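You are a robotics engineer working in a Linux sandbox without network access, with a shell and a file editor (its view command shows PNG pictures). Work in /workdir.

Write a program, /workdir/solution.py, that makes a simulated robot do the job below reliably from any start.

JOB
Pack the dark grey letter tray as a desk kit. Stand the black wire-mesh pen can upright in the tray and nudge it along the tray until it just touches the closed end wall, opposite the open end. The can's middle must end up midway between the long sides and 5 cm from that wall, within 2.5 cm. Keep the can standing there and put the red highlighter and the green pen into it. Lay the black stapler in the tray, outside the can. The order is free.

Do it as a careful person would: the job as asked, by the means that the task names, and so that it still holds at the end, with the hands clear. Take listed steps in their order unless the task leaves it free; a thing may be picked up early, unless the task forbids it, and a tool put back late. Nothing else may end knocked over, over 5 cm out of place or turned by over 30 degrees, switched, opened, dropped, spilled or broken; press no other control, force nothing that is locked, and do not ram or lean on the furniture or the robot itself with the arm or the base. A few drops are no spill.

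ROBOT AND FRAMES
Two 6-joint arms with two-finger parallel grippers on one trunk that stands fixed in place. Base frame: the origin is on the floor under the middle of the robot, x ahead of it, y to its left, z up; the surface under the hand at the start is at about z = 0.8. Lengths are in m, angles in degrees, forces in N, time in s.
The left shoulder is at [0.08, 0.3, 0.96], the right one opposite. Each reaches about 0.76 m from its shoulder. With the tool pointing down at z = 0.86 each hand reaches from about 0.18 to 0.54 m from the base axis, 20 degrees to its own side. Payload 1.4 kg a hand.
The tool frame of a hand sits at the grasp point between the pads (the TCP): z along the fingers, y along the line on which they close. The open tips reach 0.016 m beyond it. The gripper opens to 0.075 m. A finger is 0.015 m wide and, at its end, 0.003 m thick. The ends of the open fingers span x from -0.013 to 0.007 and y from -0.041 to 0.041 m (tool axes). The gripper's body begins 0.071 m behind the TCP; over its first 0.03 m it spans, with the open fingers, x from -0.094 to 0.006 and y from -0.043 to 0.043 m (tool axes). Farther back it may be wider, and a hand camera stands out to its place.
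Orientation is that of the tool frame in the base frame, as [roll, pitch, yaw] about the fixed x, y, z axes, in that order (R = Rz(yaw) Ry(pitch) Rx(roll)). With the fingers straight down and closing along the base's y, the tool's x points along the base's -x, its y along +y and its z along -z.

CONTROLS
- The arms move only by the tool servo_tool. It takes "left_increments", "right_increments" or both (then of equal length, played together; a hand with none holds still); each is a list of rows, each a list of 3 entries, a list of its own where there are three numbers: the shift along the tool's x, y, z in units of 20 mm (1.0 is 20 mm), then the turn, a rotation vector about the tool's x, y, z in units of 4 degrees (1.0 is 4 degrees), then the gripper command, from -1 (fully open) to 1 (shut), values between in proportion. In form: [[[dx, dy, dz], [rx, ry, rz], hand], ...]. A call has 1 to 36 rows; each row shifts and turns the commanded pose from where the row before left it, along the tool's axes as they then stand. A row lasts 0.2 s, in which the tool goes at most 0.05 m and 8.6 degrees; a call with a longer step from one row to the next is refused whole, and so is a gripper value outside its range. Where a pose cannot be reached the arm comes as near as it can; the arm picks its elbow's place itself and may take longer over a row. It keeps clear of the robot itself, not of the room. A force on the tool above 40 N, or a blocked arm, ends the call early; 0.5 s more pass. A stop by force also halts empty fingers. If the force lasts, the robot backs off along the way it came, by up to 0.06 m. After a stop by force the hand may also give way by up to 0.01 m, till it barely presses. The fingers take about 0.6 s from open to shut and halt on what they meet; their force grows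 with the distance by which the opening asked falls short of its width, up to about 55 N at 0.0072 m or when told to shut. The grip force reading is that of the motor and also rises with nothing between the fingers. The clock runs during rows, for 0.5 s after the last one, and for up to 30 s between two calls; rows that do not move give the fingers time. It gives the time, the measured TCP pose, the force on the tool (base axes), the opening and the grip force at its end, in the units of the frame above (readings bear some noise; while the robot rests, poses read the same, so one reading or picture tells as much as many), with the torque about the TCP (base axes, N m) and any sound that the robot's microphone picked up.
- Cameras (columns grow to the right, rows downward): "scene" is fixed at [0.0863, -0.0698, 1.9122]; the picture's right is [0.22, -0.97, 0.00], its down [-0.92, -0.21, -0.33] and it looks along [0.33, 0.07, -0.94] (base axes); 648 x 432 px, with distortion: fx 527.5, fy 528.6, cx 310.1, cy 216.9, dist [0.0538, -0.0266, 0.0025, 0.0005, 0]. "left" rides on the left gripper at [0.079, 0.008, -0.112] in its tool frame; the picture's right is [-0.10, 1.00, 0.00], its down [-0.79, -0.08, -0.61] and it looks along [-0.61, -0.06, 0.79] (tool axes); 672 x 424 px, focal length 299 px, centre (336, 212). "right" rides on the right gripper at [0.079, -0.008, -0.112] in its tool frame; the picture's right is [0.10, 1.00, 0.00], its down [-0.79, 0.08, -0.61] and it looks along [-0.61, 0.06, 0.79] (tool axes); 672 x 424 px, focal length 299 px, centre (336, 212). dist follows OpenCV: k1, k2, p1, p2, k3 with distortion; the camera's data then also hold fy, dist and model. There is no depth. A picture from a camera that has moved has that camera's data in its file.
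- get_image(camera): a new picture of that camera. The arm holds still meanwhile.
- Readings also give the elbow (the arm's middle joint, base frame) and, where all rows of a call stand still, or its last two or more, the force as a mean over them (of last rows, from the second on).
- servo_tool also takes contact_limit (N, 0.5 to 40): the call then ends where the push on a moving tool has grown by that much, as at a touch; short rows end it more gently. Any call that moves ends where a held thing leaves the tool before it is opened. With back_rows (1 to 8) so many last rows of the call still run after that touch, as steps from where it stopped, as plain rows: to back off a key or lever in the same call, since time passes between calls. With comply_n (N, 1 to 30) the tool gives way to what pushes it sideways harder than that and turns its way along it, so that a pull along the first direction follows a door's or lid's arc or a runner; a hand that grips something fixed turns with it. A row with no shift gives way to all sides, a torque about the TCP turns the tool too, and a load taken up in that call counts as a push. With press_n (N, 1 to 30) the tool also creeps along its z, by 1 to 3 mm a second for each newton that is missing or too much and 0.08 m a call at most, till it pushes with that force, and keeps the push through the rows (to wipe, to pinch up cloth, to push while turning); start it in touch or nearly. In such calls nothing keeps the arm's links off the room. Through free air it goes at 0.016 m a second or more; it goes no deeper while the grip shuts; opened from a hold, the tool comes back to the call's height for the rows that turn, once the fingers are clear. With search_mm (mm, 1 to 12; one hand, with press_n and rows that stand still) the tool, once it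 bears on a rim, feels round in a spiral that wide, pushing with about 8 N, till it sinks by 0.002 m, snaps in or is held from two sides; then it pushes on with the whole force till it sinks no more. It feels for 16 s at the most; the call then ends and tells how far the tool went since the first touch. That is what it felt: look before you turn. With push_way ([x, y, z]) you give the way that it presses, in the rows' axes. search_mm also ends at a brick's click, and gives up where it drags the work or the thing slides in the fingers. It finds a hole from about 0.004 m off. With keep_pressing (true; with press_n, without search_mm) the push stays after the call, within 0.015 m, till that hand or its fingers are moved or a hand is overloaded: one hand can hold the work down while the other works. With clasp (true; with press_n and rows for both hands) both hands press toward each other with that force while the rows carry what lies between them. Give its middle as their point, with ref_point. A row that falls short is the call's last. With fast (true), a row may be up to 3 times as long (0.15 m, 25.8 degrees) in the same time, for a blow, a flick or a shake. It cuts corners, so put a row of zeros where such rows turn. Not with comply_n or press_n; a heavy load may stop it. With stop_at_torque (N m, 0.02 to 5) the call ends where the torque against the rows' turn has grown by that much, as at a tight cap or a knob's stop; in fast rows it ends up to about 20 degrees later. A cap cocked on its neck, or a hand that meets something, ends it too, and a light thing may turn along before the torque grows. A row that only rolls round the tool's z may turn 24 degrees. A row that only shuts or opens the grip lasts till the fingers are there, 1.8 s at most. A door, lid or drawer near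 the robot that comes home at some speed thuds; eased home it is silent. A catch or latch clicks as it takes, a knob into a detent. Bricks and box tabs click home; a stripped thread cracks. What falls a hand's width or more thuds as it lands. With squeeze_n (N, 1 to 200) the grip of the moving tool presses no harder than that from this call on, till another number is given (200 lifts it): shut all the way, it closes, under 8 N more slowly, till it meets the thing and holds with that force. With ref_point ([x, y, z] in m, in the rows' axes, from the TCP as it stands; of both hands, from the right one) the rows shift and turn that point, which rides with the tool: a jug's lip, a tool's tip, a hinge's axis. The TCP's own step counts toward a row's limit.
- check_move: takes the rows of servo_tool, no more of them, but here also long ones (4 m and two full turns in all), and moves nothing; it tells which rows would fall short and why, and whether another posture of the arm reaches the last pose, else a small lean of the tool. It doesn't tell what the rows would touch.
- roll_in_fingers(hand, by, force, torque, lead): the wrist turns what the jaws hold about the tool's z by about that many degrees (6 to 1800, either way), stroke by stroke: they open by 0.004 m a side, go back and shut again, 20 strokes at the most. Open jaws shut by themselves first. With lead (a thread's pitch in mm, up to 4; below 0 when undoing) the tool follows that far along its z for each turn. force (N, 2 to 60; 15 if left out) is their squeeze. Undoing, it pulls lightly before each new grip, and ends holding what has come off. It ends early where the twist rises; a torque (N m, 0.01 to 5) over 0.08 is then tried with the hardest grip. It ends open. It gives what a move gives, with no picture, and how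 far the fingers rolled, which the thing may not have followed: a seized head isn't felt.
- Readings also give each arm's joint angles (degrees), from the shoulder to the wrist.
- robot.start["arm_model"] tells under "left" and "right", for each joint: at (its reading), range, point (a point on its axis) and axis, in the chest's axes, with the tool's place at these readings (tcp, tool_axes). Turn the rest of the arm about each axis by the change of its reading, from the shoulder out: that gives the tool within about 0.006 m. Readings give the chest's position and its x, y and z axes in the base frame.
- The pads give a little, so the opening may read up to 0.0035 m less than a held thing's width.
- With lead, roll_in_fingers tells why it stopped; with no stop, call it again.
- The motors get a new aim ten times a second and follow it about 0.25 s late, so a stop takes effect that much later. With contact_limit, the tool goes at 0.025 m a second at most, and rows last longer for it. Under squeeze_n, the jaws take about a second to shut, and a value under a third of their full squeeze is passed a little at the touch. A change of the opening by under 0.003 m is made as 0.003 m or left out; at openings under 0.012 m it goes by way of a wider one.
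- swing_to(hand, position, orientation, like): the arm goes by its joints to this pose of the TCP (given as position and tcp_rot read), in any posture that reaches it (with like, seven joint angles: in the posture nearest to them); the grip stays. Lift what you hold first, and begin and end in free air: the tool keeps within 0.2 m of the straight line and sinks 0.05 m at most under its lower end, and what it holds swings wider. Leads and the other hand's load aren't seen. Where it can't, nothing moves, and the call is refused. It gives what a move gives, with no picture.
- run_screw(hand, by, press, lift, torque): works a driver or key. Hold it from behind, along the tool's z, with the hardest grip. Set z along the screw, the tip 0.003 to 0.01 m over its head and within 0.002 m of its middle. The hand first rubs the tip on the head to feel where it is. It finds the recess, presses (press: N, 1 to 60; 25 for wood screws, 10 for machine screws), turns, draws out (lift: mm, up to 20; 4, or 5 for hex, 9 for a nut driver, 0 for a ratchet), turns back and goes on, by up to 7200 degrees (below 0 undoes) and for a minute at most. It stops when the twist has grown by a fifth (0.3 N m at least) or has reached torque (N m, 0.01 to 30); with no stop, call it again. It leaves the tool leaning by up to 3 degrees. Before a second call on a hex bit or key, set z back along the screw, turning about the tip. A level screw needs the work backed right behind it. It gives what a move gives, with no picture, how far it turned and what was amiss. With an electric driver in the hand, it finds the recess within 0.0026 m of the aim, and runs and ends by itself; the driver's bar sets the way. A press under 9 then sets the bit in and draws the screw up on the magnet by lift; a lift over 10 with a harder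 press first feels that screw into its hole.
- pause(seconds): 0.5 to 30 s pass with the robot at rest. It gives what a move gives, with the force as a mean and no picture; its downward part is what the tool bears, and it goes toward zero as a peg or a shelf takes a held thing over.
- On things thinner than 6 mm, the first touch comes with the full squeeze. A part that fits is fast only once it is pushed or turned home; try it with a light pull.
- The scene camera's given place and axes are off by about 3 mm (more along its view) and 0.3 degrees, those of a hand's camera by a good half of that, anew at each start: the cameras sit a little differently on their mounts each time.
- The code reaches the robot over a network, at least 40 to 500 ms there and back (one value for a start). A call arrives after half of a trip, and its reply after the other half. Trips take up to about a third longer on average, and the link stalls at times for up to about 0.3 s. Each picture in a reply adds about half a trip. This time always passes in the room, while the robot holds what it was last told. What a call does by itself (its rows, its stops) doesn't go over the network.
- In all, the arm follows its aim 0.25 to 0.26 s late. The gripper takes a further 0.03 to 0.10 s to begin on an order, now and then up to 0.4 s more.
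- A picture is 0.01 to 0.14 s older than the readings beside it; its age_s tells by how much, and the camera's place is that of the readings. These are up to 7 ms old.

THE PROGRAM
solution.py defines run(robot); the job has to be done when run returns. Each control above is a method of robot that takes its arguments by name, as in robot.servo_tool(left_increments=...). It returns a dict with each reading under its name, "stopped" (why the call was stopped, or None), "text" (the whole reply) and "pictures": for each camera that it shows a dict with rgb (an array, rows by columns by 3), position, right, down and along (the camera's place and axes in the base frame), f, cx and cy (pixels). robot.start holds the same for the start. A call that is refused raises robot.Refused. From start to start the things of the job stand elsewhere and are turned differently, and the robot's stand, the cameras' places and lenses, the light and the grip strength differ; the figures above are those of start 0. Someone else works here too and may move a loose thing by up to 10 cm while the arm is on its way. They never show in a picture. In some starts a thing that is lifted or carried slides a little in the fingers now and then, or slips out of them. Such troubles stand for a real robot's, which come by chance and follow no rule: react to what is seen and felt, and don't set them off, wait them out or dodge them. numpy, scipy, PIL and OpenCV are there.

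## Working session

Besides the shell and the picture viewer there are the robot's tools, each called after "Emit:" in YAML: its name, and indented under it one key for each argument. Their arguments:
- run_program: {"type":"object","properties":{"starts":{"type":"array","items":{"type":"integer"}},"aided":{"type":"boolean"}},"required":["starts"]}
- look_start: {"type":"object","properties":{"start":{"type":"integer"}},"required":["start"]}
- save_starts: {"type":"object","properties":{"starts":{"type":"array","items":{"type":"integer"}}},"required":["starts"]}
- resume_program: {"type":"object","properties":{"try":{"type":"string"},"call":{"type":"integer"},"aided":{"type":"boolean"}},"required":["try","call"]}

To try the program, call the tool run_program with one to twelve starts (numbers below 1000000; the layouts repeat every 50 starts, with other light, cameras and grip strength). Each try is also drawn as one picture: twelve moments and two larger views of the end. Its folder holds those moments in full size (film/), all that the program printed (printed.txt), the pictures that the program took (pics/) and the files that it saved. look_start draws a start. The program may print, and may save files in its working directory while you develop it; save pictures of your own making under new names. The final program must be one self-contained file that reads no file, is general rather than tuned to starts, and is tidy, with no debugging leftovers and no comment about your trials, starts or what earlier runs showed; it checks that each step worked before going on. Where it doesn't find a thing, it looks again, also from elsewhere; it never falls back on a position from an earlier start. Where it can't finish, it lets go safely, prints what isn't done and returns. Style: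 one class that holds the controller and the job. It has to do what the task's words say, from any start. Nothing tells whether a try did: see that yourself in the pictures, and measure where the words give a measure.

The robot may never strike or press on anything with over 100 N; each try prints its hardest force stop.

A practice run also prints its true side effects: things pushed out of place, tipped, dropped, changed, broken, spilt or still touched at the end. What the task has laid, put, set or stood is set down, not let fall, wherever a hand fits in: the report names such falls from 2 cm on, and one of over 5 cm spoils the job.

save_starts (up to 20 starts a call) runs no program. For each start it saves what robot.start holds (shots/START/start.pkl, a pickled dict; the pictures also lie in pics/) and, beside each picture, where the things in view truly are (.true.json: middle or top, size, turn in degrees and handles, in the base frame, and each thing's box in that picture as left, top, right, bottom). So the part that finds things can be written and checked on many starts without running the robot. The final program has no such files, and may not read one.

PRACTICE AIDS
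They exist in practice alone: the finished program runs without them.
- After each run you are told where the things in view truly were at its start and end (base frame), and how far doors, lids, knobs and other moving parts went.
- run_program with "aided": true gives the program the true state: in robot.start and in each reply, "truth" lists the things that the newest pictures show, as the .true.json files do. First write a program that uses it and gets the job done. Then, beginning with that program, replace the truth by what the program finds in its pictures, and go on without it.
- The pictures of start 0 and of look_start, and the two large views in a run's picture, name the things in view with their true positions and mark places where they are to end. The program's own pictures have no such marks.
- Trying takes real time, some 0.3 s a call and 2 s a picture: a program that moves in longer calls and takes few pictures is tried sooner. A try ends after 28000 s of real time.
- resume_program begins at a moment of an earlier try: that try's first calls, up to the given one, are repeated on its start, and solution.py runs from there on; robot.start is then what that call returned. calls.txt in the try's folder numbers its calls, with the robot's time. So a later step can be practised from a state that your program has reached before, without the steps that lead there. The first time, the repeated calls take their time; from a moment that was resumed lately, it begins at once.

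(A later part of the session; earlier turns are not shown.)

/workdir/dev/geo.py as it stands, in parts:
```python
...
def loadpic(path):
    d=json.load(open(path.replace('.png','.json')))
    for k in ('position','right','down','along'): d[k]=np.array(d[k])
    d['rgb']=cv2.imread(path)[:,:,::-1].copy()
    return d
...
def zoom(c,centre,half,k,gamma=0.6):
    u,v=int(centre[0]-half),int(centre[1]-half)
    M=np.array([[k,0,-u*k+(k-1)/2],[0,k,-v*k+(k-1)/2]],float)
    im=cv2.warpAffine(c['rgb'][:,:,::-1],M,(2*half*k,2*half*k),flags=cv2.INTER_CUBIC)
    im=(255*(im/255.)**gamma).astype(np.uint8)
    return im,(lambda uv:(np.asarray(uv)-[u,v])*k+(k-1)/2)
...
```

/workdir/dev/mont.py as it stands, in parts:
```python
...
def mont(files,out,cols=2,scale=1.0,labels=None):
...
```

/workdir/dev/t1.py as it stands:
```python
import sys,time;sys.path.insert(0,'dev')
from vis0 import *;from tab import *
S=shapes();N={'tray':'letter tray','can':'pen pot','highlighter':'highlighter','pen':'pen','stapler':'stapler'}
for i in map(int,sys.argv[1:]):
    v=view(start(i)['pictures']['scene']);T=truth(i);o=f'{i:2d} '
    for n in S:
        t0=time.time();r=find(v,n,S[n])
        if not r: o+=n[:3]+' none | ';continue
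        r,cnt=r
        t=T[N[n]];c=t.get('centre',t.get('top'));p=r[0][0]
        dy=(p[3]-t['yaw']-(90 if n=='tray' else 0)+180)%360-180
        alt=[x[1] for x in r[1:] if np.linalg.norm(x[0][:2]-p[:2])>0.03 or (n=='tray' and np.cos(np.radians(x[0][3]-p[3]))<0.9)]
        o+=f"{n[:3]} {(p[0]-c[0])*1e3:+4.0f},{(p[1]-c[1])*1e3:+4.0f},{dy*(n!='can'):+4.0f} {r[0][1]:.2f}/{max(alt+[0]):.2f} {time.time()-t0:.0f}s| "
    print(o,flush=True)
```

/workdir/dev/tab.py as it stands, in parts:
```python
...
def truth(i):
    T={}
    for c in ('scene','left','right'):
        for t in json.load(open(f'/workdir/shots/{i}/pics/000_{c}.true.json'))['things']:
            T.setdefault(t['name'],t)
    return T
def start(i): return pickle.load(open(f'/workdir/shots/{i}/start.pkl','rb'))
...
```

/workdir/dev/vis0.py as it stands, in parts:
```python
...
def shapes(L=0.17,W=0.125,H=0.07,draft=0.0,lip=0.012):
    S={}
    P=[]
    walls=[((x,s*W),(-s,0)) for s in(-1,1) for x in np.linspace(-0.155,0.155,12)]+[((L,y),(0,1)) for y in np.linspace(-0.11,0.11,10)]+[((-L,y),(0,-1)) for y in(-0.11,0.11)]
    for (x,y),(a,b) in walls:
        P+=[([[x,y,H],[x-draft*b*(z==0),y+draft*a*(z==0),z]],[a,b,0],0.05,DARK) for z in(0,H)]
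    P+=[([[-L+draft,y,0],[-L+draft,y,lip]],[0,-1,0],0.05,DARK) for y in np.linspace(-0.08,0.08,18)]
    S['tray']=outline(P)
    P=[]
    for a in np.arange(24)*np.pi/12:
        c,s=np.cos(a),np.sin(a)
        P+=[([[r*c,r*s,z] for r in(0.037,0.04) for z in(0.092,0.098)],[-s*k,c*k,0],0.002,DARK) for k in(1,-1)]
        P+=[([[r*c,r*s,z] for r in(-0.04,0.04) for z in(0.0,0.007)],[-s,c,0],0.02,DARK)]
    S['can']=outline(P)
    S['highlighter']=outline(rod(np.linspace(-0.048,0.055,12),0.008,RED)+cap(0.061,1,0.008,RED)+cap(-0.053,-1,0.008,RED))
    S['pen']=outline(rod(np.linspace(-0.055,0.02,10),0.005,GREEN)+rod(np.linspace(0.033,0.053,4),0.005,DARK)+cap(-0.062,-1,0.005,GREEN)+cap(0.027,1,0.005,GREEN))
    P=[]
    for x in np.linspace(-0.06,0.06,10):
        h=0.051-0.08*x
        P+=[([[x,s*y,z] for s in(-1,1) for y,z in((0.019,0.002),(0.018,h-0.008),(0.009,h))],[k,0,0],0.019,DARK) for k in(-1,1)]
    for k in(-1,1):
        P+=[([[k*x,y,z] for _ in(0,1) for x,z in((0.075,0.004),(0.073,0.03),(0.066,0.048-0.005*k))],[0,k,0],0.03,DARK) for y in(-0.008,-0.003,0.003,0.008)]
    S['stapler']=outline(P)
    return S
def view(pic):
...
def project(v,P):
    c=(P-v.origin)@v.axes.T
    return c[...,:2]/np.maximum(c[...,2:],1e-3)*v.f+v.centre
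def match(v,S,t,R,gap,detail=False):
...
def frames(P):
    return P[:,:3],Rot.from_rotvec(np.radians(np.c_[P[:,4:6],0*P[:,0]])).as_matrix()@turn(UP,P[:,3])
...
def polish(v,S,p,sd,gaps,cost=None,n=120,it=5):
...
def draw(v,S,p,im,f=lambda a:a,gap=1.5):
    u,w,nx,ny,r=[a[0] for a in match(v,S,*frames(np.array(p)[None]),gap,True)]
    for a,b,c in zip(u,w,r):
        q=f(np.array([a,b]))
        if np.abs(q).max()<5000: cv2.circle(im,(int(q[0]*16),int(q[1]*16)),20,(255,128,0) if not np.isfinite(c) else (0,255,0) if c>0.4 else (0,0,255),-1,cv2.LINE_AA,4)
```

```bash
cd /workdir && sed -i "s/t=T\[N\[n\]\];/t=T.get(N[n]) or T['top letter tray'];/; s/ {time.time()-t0:.0f}s| /|/" dev/t1.py && sed -i "s/rod(np.linspace(-0.048,0.055,12),0.008,RED)+cap(0.061,1,0.008,RED)+cap(-0.053,-1,0.008,RED)/rod(np.linspace(-0.055,0.048,12),0.008,RED)+cap(-0.061,-1,0.008,RED)+cap(0.053,1,0.008,RED)/" dev/vis0.py && time python3 dev/t1.py $(seq 0 39)
cat > dev/z4.py <<'E'
import sys;sys.path.insert(0,'dev')
from geo import *;from mont import mont
ims=[]
for f,c,h in(('runs/003_start0/pics/024_left.png',(305,120),110),('runs/003_start0/pics/010_right.png',(525,80),110),('runs/003_start0/pics/021_left.png',(350,100),110)):
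    ims.append(zoom(loadpic(f),c,h,3,0.8)[0])
mont(ims,'v/a.png',3)
E
python3 dev/z4.py
```

```text
 0 tra   -3,  -6,  +0 0.48/0.36|can   -2,  -0,  +0 0.51/0.14|hig   -7,  +6,  -0 0.71/0.00|pen   +1,  +3,  +0 0.67/0.45|sta   +0,  -2,  -1 0.88/0.00|
 1 tra   -3,  +0,  -1 0.60/0.55|can   -2,  -0,  -0 0.53/0.26|hig  -15,  -2,  -0 0.65/0.00|pen   -3,  +7,  +1 0.67/0.45|sta   -5,  +2,  -0 0.63/0.38|
 2 tra -554,+119, +80 0.19/0.17|can   +1,  -3,  -0 0.51/0.23|hig   +0,  -3,-180 0.61/0.00|pen +221,-414, -48 0.32/0.26|sta   +1,  -5,  +0 0.76/0.54|
 3 tra   -5,  -6,  -1 0.49/0.45|can   -3,  -4,  +0 0.49/0.26|hig   +3,  +5,  -0 0.69/0.00|pen   -3,  -4,  +0 0.69/0.47|sta +155,+177, -83 0.56/0.50|
 4 tra   -1,  -6,-179 0.47/0.46|can   +1,  -0,  -0 0.52/0.17|hig   -8,  +1,  +0 0.69/0.00|pen   -1,  -5,  -0 0.68/0.47|sta   +2,  -3,  +0 0.66/0.51|
 5 tra   +5,  -0,  +0 0.71/0.56|can   +9,  +1,  +0 0.50/0.24|hig   -1,  -2,  -0 0.67/0.39|pen   +7,  +5,  +1 0.64/0.36|sta +134,+189,-165 0.50/0.45|
 6 tra   -1,  -0,  +0 0.64/0.51|can   -1,  +0,  -0 0.44/0.21|hig  -11,  -0,  +0 0.64/0.00|pen   -2,  +4,  +0 0.69/0.46|sta   -3,  +0,  -0 0.82/0.44|
 7 tra   -0,  -4,  +1 0.61/0.59|can   -0,  -2,  +0 0.36/0.19|hig   -3, -11,  +0 0.67/0.00|pen   +1,  +3,  +1 0.67/0.41|sta  +83,-656, +28 0.30/0.28|
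 8 tra   +6,  -5,  -0 0.59/0.49|can   +0,  -1,  -0 0.43/0.18|hig   -2,  +7,  +2 0.63/0.00|pen   -3,  +2,  +1 0.58/0.37|sta   -0,  -4,  -1 0.82/0.54|
 9 tra   +5,  +2,  +0 0.56/0.52|can   +8,  +4,  -0 0.43/0.16|hig  +12,  -4,  -0 0.68/0.41|pen  +10,  +3,  +1 0.68/0.45|sta +220,+162,-136 0.53/0.37|
10 tra   +6,  -0,  -0 0.58/0.51|can   +4,  -3,  +0 0.53/0.25|hig   +5,  +6,  -1 0.59/0.00|pen   +6,  +1,  +0 0.63/0.41|sta   +5,  -2,+180 0.82/0.50|
11 tra   +7,  -7,-179 0.53/0.51|can   -1,  -4,  -0 0.42/0.17|hig   +6,  -0,  -0 0.70/0.00|pen   -2,  -8,  -0 0.66/0.44|sta   -1,  -6,  -0 0.86/0.00|
12 tra   +5, -10,-180 0.74/0.69|can  -90,+688,  -0 0.22/0.17|hig   +1, -14,  -1 0.64/0.00|pen   -2,  -5,  -1 0.54/0.32|sta   -1,  -7,  +1 0.85/0.00|
13 tra   -5,  -1,  +0 0.62/0.48|can   -0,  -0,  +0 0.48/0.21|hig   +7,  -5,  -0 0.68/0.00|pen   +3,  -0,  -1 0.67/0.46|sta   -1,  -0,  -0 0.91/0.52|
14 tra   -6,  +9,  -1 0.47/0.39|can   -4,  +5,  +0 0.54/0.15|hig  -10,  -2,  +0 0.69/0.00|pen   -7,  +3,  -0 0.68/0.46|sta   -8,  +7,  -2 0.61/0.37|
15 tra   -7,  +6,  -1 0.53/0.46|can   -7,  +4,  +0 0.50/0.18|hig  -15,  +3,  -0 0.69/0.00|pen   -3,  +1,  -1 0.68/0.44|sta   -4,  -2,+179 0.60/0.44|
16 tra   -1, -10,  -0 0.55/0.52|can   -1,  -8,  +0 0.40/0.16|hig   +4, -17,  -1 0.50/0.39|pen   +0,  -4,  -0 0.59/0.38|sta   +0,  -8,  -0 0.80/0.46|
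17 tra   +1,  -3,  +0 0.58/0.48|can -188,-173,  -0 0.16/0.14|hig   +5, -12,  -0 0.72/0.44|pen   +1,  -5,  -1 0.73/0.51|sta   +2,  -1,  +1 0.89/0.00|
18 tra   -1,  +1,  +0 0.65/0.63|can   -3,  -0,  -0 0.52/0.22|hig   -3,  -2,-180 0.64/0.00|pen   -3,  +3,  +0 0.67/0.45|sta +354,-204, -85 0.48/0.37|
19 tra   +3,  +3,  +0 0.61/0.59|can   +4,  +2,  +0 0.44/0.18|hig   +6,  -8,  +1 0.60/0.00|pen   +0,  +4,  +0 0.61/0.39|sta   +2,  +1,  +1 0.87/0.47|
20 tra   -6, +10,-179 0.48/0.39|can   -3,  +1,  -0 0.45/0.15|hig   -7,  -6,  -0 0.67/0.00|pen   -4,  +4,  -0 0.62/0.40|sta   -3,  -0,  +0 0.86/0.66|
21 tra   +3,  +4,  -0 0.56/0.43|can   +4,  +3,  -0 0.49/0.13|hig   -3,  +1,  -0 0.66/0.00|pen   +5,  +6,  +0 0.62/0.41|sta   +6,  +2,  -1 0.81/0.58|
22 tra   +4,  -2,  +1 0.57/0.49|can   +5,  +1,  +0 0.51/0.23|hig  +12,  +7,  +0 0.67/0.00|pen   +4,  -2,  -0 0.66/0.45|sta   +5,  -0,  +0 0.82/0.45|
23 tra   -3,  +2,  -0 0.48/0.40|can   -3,  -1,  +0 0.45/0.15|hig   -5,  +7,  +0 0.65/0.00|pen   -3,  +2,  +0 0.60/0.40|sta   -4,  -1,+179 0.73/0.49|
24 tra   +1,  +6,  -0 0.70/0.65|can   +3,  +3,  -0 0.52/0.18|hig   -7,  +8,  +1 0.69/0.00|pen   +4,  +7,  -0 0.68/0.48|sta   +1,  +7,  -0 0.85/0.54|
25 tra   +4,  +9,  -0 0.52/0.52|can  -62,+151,  -0 0.19/0.18|hig   +4,  +0,  -0 0.62/0.00|pen   +6, +12,  +1 0.50/0.29|sta   +3,  +8,  +1 0.75/0.56|
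26 tra   +3,  +0,  -0 0.64/0.52|can   +2,  -2,  +0 0.48/0.15|hig   -8,  +3,  +1 0.67/0.00|pen   -3,  +2,  -1 0.66/0.44|sta   +1,  +3,  -0 0.88/0.53|
27 tra   -3,  -1,  +0 0.57/0.53|can   -2,  -3,  -0 0.38/0.23|hig   +3,  +3,  +0 0.64/0.00|pen   -1,  +1,  -0 0.51/0.38|sta   -3,  -4,  +2 0.60/0.36|
28 tra   -7,  +0,  +0 0.64/0.50|can   -4,  -0,  -0 0.49/0.22|hig   -7,  -7,  +1 0.69/0.40|pen   -2,  +4,  -0 0.64/0.42|sta   -2,  +2,  +0 0.88/0.41|
29 tra   +2,  -4,  -1 0.69/0.61|can   +3,  -2,  +0 0.37/0.17|hig  +11,  -0,  +0 0.65/0.00|pen   +6,  +1,  -1 0.59/0.40|sta   +5,  -3,  -1 0.83/0.00|
30 tra   +1,  +2,  +0 0.56/0.53|can   +3,  +3,  -0 0.52/0.16|hig   +6,  +2,+180 0.65/0.00|pen   +6,  +5,  -0 0.64/0.43|sta   +5,  +1,-180 0.73/0.42|
31 tra   -6,  -4,  +0 0.56/0.53|can   -6,  -3,  -0 0.46/0.19|hig   -5,  +5,  -0 0.64/0.00|pen   -7,  -1,  -0 0.61/0.40|sta   -5,  -2,  -0 0.86/0.44|
32 tra   +4,  +4,  +0 0.69/0.64|can -292,+521,  -0 0.22/0.20|hig   +9,  -3,  -1 0.66/0.00|pen   +3,  +5,  +0 0.69/0.49|sta   +0,  +3,  +1 0.55/0.49|
33 tra   -2,  -5,  +0 0.56/0.55|can   -1,  -6,  -0 0.48/0.21|hig   -0, -16,  -1 0.58/0.34|pen   -4,  -6,  -0 0.28/0.28|sta   -3,  -5,-180 0.80/0.44|
34 tra   -6,  -4,  +1 0.63/0.59|can   -8,  -3,  -0 0.47/0.21|hig  -18, +52,  +1 0.39/0.39|pen  -10,  -6,  -2 0.70/0.47|sta   -9,  -3,  +1 0.79/0.43|
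35 tra   +6,  -9,  +0 0.52/0.42|can   +5,  -4,  -0 0.41/0.14|hig  +12,  +1,  +0 0.64/0.00|pen   +8,  -6,  +0 0.58/0.39|sta   +6,  -3,  +1 0.70/0.35|
36 tra   +9,  +2,-180 0.63/0.61|can   -1,  -0,  -0 0.49/0.21|hig   +6,  -5,  -0 0.68/0.00|pen   -2,  +4,  +0 0.61/0.40|sta   -1,  +3,  -5 0.56/0.35|
37 tra   -8,  -2,  +1 0.38/0.26|can   -4,  +5,  +0 0.52/0.14|hig   -3,  -3,  -0 0.68/0.00|pen   -2, +11,  -0 0.64/0.48|sta  -14,  +7,  +0 0.55/0.48|
38 tra   -1,  +4,  -0 0.52/0.40|can   +1,  +3,  +0 0.49/0.15|hig   +9,  -4,  -0 0.65/0.00|pen   +1,  -0,  -0 0.69/0.47|sta  +96,+192,-175 0.58/0.42|
39 tra   +0,  +7,+180 0.46/0.41|can   -0,  +0,  +0 0.46/0.24|hig   +2,  +9,  -0 0.66/0.00|pen   +8,  -8,  -0 0.47/0.36|sta   +1,  -0,  -1 0.74/0.46|
real	0m24.720s
user	0m24.718s
sys	0m0.266s
```

View /workdir/v/a.png

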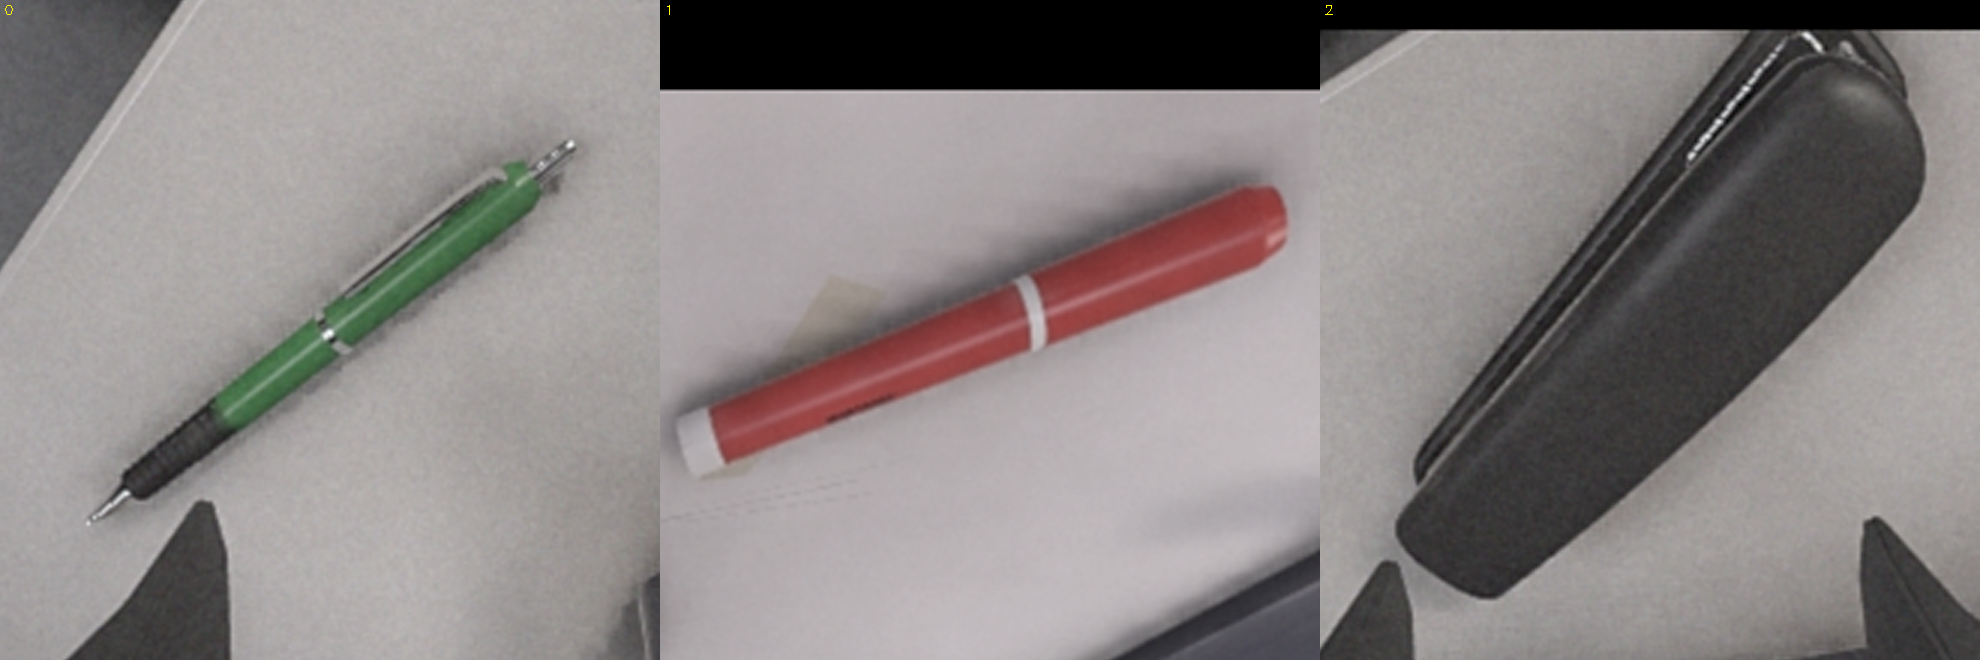

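```bash
cd /workdir && cat > dev/t2.py <<'E'
import sys,time;sys.path.insert(0,'dev')
from vis0 import *;from tab import *;from mont import mont
from scipy.optimize import minimize
V=[]
for i in (1,4,5,6,7,8,9,10,11,12,13,15,16,17,18,19,21,24,25,26,28,29,30,31,34,36):
    v=view(start(i)['pictures']['scene']);T=truth(i);t=T.get('letter tray') or T['top letter tray'];c=t.get('centre',t.get('top'))
    V.append([i,v,np.array([c[0],c[1],0.8,t['yaw']+90,0,0]),T])
x=np.array([0.17,0.125,0.07,0.0,0.012])
for it in range(3):
    S=shapes(*x)['tray']
    for e in V: e[2]=polish(e[1],S,e[2],[0.005,0.005,0,1,0,0],[4,2.5,1.5] if it==0 else [2,1.5])[0]
    def f(x):
        S=shapes(*x)['tray']; return -np.mean([match(e[1],S,*frames(e[2][None]),1.5)[0][0] for e in V])
    r=minimize(f,x,method='Nelder-Mead',options=dict(initial_simplex=np.r_[[x],x+np.eye(5)*0.003],maxfev=150));x=r.x;print(x.round(4),r.fun)
S=shapes(*x);ims=[]
def crop(v,c,half,k):
    u,w=np.round(project(v,np.array(c))-half).astype(int)
    M=np.array([[k,0,-u*k],[0,k,-w*k]],float)
    im=cv2.warpAffine((220*v.rgb[:,:,::-1].clip(0,1.2)**0.6).clip(0,255).astype(np.uint8),M,(2*half*k,2*half*k),flags=cv2.INTER_CUBIC)
    return im,lambda a:(a-[u,w])*k
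for i,v,p,T in V:
    if i in(4,11,36,25,12,18):
        im,f=crop(v,p[:3],135,2);draw(v,S['tray'],p,im,f);ims.append(im)
for i in (12,17,25,32,7,29):
    v=view(start(i)['pictures']['scene']);c=truth(i)['pen pot']['centre']
    p,s,_=polish(v,S['can'],[c[0],c[1],0.8,0,0,0],[0.005,0.005,0,0,0,0],[3,2,1.5]);print(i,s,v.maps[0][tuple(project(v,p[:3]).astype(int)[::-1])])
    im,f=crop(v,c,45,6);draw(v,S['can'],p,im,f);ims.append(im)
mont(ims,'v/a.png',4,0.85)
E
python3 dev/t2.py
```

```text
[ 0.1671  0.1231  0.0727 -0.0004  0.0145] -0.6682822704315186
[0.1672 0.1228 0.0728 0.003  0.0215] -0.7093706727027893
[0.1674 0.123  0.0722 0.0052 0.0239] -0.7456169128417969
12 0.4092694 0.3998442
17 0.59110284 0.3358987
25 0.4087121 0.42563134
32 0.39392656 0.45756185
7 0.3565838 0.3720423
29 0.37364134 0.2863923
```

View /workdir/v/a.png

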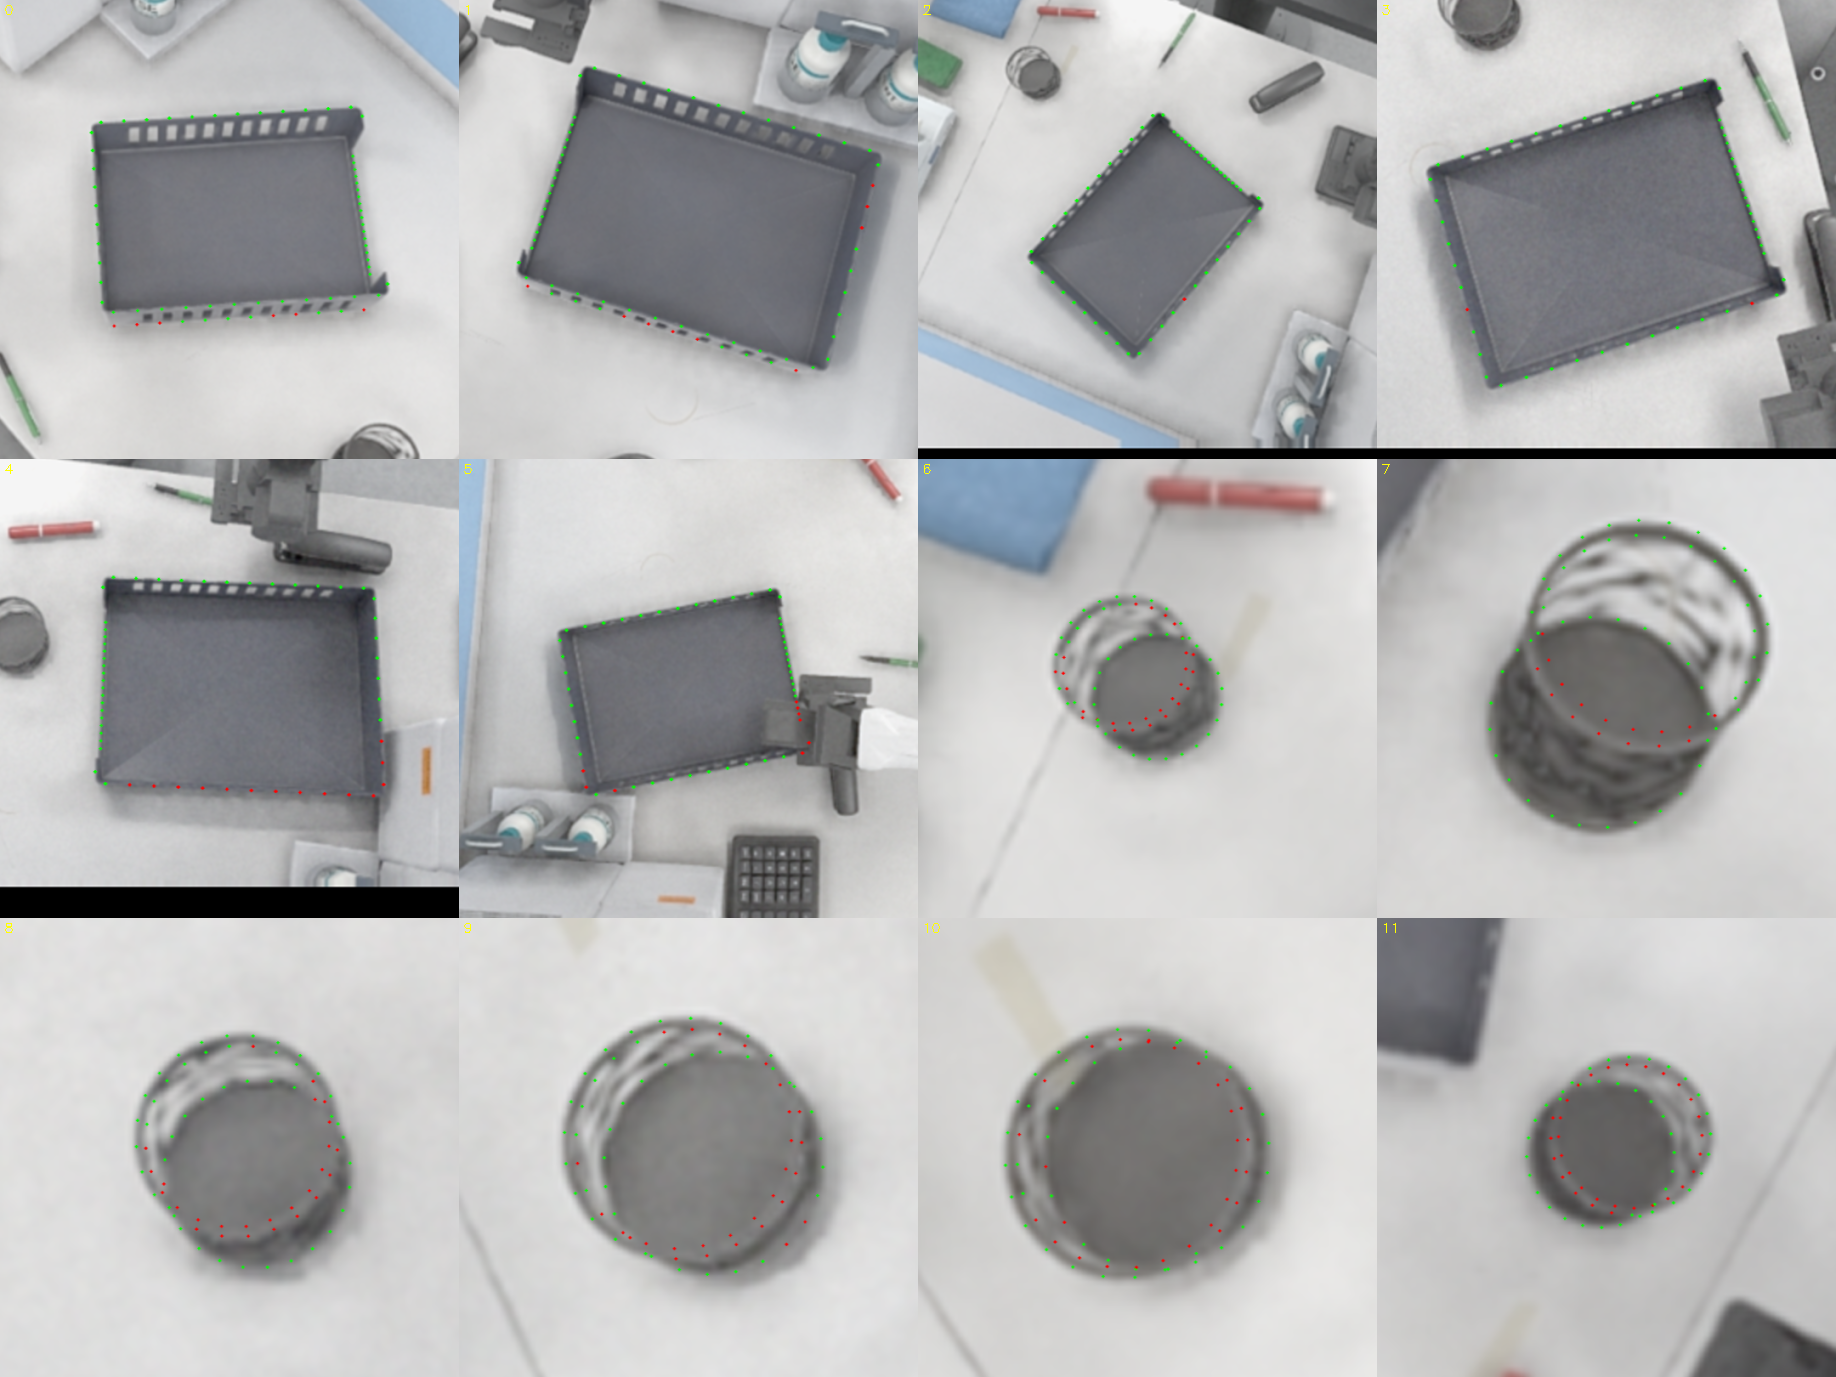

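```bash
cd /workdir; ls -la . dev runs; cat dev/base.py
```

```text
.:
total 40
drwxr-xr-x  8 agent agent 4096 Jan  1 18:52 .
drwxr-xr-x 22 root  root  4096 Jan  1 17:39 ..
drwxr-xr-x  2 agent agent 4096 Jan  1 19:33 dev
drwxr-xr-x  2 agent agent 4096 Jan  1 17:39 pics
drwxr-xr-x  8 agent agent 4096 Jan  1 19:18 runs
drwxr-xr-x 42 agent agent 4096 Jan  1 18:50 shots
-rw-r--r--  1 agent agent 7280 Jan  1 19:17 solution.py
drwxr-xr-x  3 agent agent 4096 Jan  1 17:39 start0
drwxr-xr-x  2 agent agent 4096 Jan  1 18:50 v

dev:
total 76
drwxr-xr-x 2 agent agent 4096 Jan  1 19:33 .
drwxr-xr-x 8 agent agent 4096 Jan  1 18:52 ..
-rw-r--r-- 1 agent agent 4788 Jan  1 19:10 base.py
-rw-r--r-- 1 agent agent  865 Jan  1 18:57 e1.py
-rw-r--r-- 1 agent agent 1545 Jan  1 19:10 e2.py
-rw-r--r-- 1 agent agent 2492 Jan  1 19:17 e3.py
-rw-r--r-- 1 agent agent 1204 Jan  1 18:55 geo.py
-rw-r--r-- 1 agent agent  804 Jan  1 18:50 mont.py
-rw-r--r-- 1 agent agent  626 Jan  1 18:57 t.py
-rw-r--r-- 1 agent agent  837 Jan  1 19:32 t1.py
-rw-r--r-- 1 agent agent 1641 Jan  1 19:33 t2.py
-rw-r--r-- 1 agent agent  987 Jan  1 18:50 tab.py
-rw-r--r-- 1 agent agent 7133 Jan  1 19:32 vis0.py
-rw-r--r-- 1 agent agent  516 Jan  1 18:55 z1.py
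-rw-r--r-- 1 agent agent  245 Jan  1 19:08 z2.py
-rw-r--r-- 1 agent agent 1297 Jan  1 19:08 z3.py
-rw-r--r-- 1 agent agent  322 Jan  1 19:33 z4.py

runs:
total 32
drwxr-xr-x 8 agent agent 4096 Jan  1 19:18 .
drwxr-xr-x 8 agent agent 4096 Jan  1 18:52 ..
drwxr-xr-x 4 agent agent 4096 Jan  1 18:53 003_start0
drwxr-xr-x 4 agent agent 4096 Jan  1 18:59 004_start11
drwxr-xr-x 4 agent agent 4096 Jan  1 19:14 005_start0
drwxr-xr-x 4 agent agent 4096 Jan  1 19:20 006_start1
drwxr-xr-x 4 agent agent 4096 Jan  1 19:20 006_start17
drwxr-xr-x 4 agent agent 4096 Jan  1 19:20 006_start21
import numpy as np, time, cv2
from scipy.spatial.transform import Rotation as Rot
UP=np.array([0,0,1.])
def turn(axis,deg):
    return Rot.from_rotvec(np.multiply.outer(np.radians(deg),np.asarray(axis,float))).as_matrix()
def attitude(heading,tilt,roll=0.):
    return turn(UP,heading)@turn([0,-1,0],tilt)@np.diag([-1.,1,-1])@turn(UP,roll)
class Base:
    def __init__(s,robot):
        s.robot=robot; s.state=robot.start
        m=robot.start['arm_model']['left']; P=np.array(m['point']); A=np.array(m['tool_axes']).T
        s.upper=np.linalg.norm(P[3]-P[2]); s.fore=np.linalg.norm(P[4]-P[3])
        s.root={h:np.array(robot.start['chest position'])+np.array(robot.start['arm_model'][h]['point'][0])*[1,1,0] for h in('left','right')}
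        s.aim={h:s.pose(h) for h in ('left','right')}
        s.grip={'left':-1.,'right':-1.}
    def pose(s,h):
        return np.array(s.state[h+'_position']), Rot.from_euler('xyz',s.state[h+'_tcp_rot'],degrees=True).as_matrix()
    def ik(s,h,p,R):
        w=p+R@np.array([-0.0445,0,-0.166])-s.root[h]
        az=np.arctan2(w[...,1],w[...,0]); c,n=np.cos(az),np.sin(az)
        z=R[...,:,2]
        zr=z[...,0]*c+z[...,1]*n; zt=-z[...,0]*n+z[...,1]*c
        phi=np.arctan2(zr,-z[...,2]); psi=np.arcsin(np.clip(zt,-1,1))
        back=-np.stack([np.cos(phi)*c,np.cos(phi)*n,np.sin(phi)],-1)
        roll=np.arctan2(-(back*R[...,:,1]).sum(-1),(back*R[...,:,0]).sum(-1))
        r=np.hypot(w[...,0],w[...,1])-0.02-0.0741*np.sin(phi); hh=w[...,2]+0.0741*np.cos(phi)
        d=np.hypot(r,hh)
        el=np.arccos(np.clip((d*d-s.upper**2-s.fore**2)/(2*s.upper*s.fore),-1,1))
        sh=np.arctan2(r,hh)-np.arctan2(s.fore*np.sin(el),s.upper+s.fore*np.cos(el))
        wr=np.pi-phi-sh-el-np.radians(13.8)
        return np.degrees(np.stack([az,sh,el+np.radians(13.8),wr,psi,roll],-1))
    def fk(s,h,q):
        az,sh,el,wr,psi,roll=q
        phi=180-sh-el-wr
        R=turn(UP,az)@turn([0,-1,0],phi)@turn([1,0,0],psi)@np.diag([-1.,1,-1])@turn(UP,roll)
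        a,b,f=np.radians([sh,sh+el-13.8,phi])
        r=0.02+s.upper*np.sin(a)+s.fore*np.sin(b)+0.0741*np.sin(f); z=s.upper*np.cos(a)+s.fore*np.cos(b)-0.0741*np.cos(f)
        w=s.root[h]+[r*np.cos(np.radians(az)),r*np.sin(np.radians(az)),z]
        return w-R@np.array([-0.0445,0,-0.166]),R
    def play(s,h,poses,g=None,**k):
        if g is not None: s.grip[h]=g
        for i in range(0,len(poses),36):
            p0,R0=s.aim[h];rows=[]
            for p,R in poses[i:i+36]:
                rows.append([list(R0.T@(p-p0)/0.02),list(np.degrees(Rot.from_matrix(R0.T@R).as_rotvec())/4),s.grip[h]]);p0,R0=p,R
            s.state=s.robot.servo_tool(**{h+'_increments':rows},**k)
            s.aim[h]=(p0,R0)
            p,R=s.pose(h)
            r=s.state
            print(h,'at',np.round(p,4),'err',np.round((p-p0)*1000,1),np.round(np.degrees(Rot.from_matrix(R@R0.T).as_rotvec()),1),'F',r[h+'_contact_force'],'open',r[h+'_opening'],r[h+'_finger_force'],r['time'],r['stopped'])
            if r['stopped']:
                s.aim[h]=(p,R); print(r['text'][:400]); return False
        return True
    def line(s,h,p1,R1=None,g=None,step=0.025,astep=5,**k):
        p0,R0=s.aim[h]; p1=np.array(p1,float); R1=R0 if R1 is None else R1
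        rv=Rot.from_matrix(R0.T@R1).as_rotvec()
        n=max(1,int(np.ceil(max(np.linalg.norm(p1-p0)/step,np.degrees(np.linalg.norm(rv))/astep))))
        return s.play(h,[(p0+(p1-p0)*i/n,R0@Rot.from_rotvec(rv*i/n).as_matrix()) for i in range(1,n+1)],g,**k)
    def swing(s,h,p1,R1,g=None):
        q0=s.ik(h,*s.aim[h]);q1=s.ik(h,np.array(p1,float),R1)
        print('q',np.round(q1))
        n=max(2,int(np.abs(q1-q0).max()/3)+1)
        while True:
            P=[s.fk(h,q0+(q1-q0)*i/n) for i in range(n+1)]
            if all(np.linalg.norm(a[0]-b[0])<0.04 and Rot.from_matrix(a[1].T@b[1]).magnitude()<np.radians(7.5) for a,b in zip(P,P[1:])):break
            n+=2
        return s.play(h,P[1:],g)
    def look(s,c):
        s.state=s.robot.get_image(camera=c); return s.state['pictures'][c]
    def to(s,h,p,R=None,g=None,tol=0.002,**k):
        p=np.array(p,float)
        if not hasattr(s,'off'): s.off={'left':np.zeros(3),'right':np.zeros(3)}
        if not s.line(h,p+s.off[h],R,g,**k): return False
        for i in range(3):
            e=p-s.pose(h)[0]
            if np.linalg.norm(e)<tol: break
            s.off[h]=s.off[h]+e
            s.line(h,p+s.off[h],R)
        return True
    def true(s,name,cam='scene'):
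        s.look(cam)
        for t in s.state['truth']['things'] if isinstance(s.state['truth'],dict) else s.state['truth']:
            if t['name']==name:
                print('   TRUE',name,t['centre'],t.get('yaw'),'tilt',t.get('tilt'),t.get('foot_top_z')); return t
    def jaws(s,h,w,**k):
        s.play(h,[s.aim[h]],1-2*w/0.075,**k)
```

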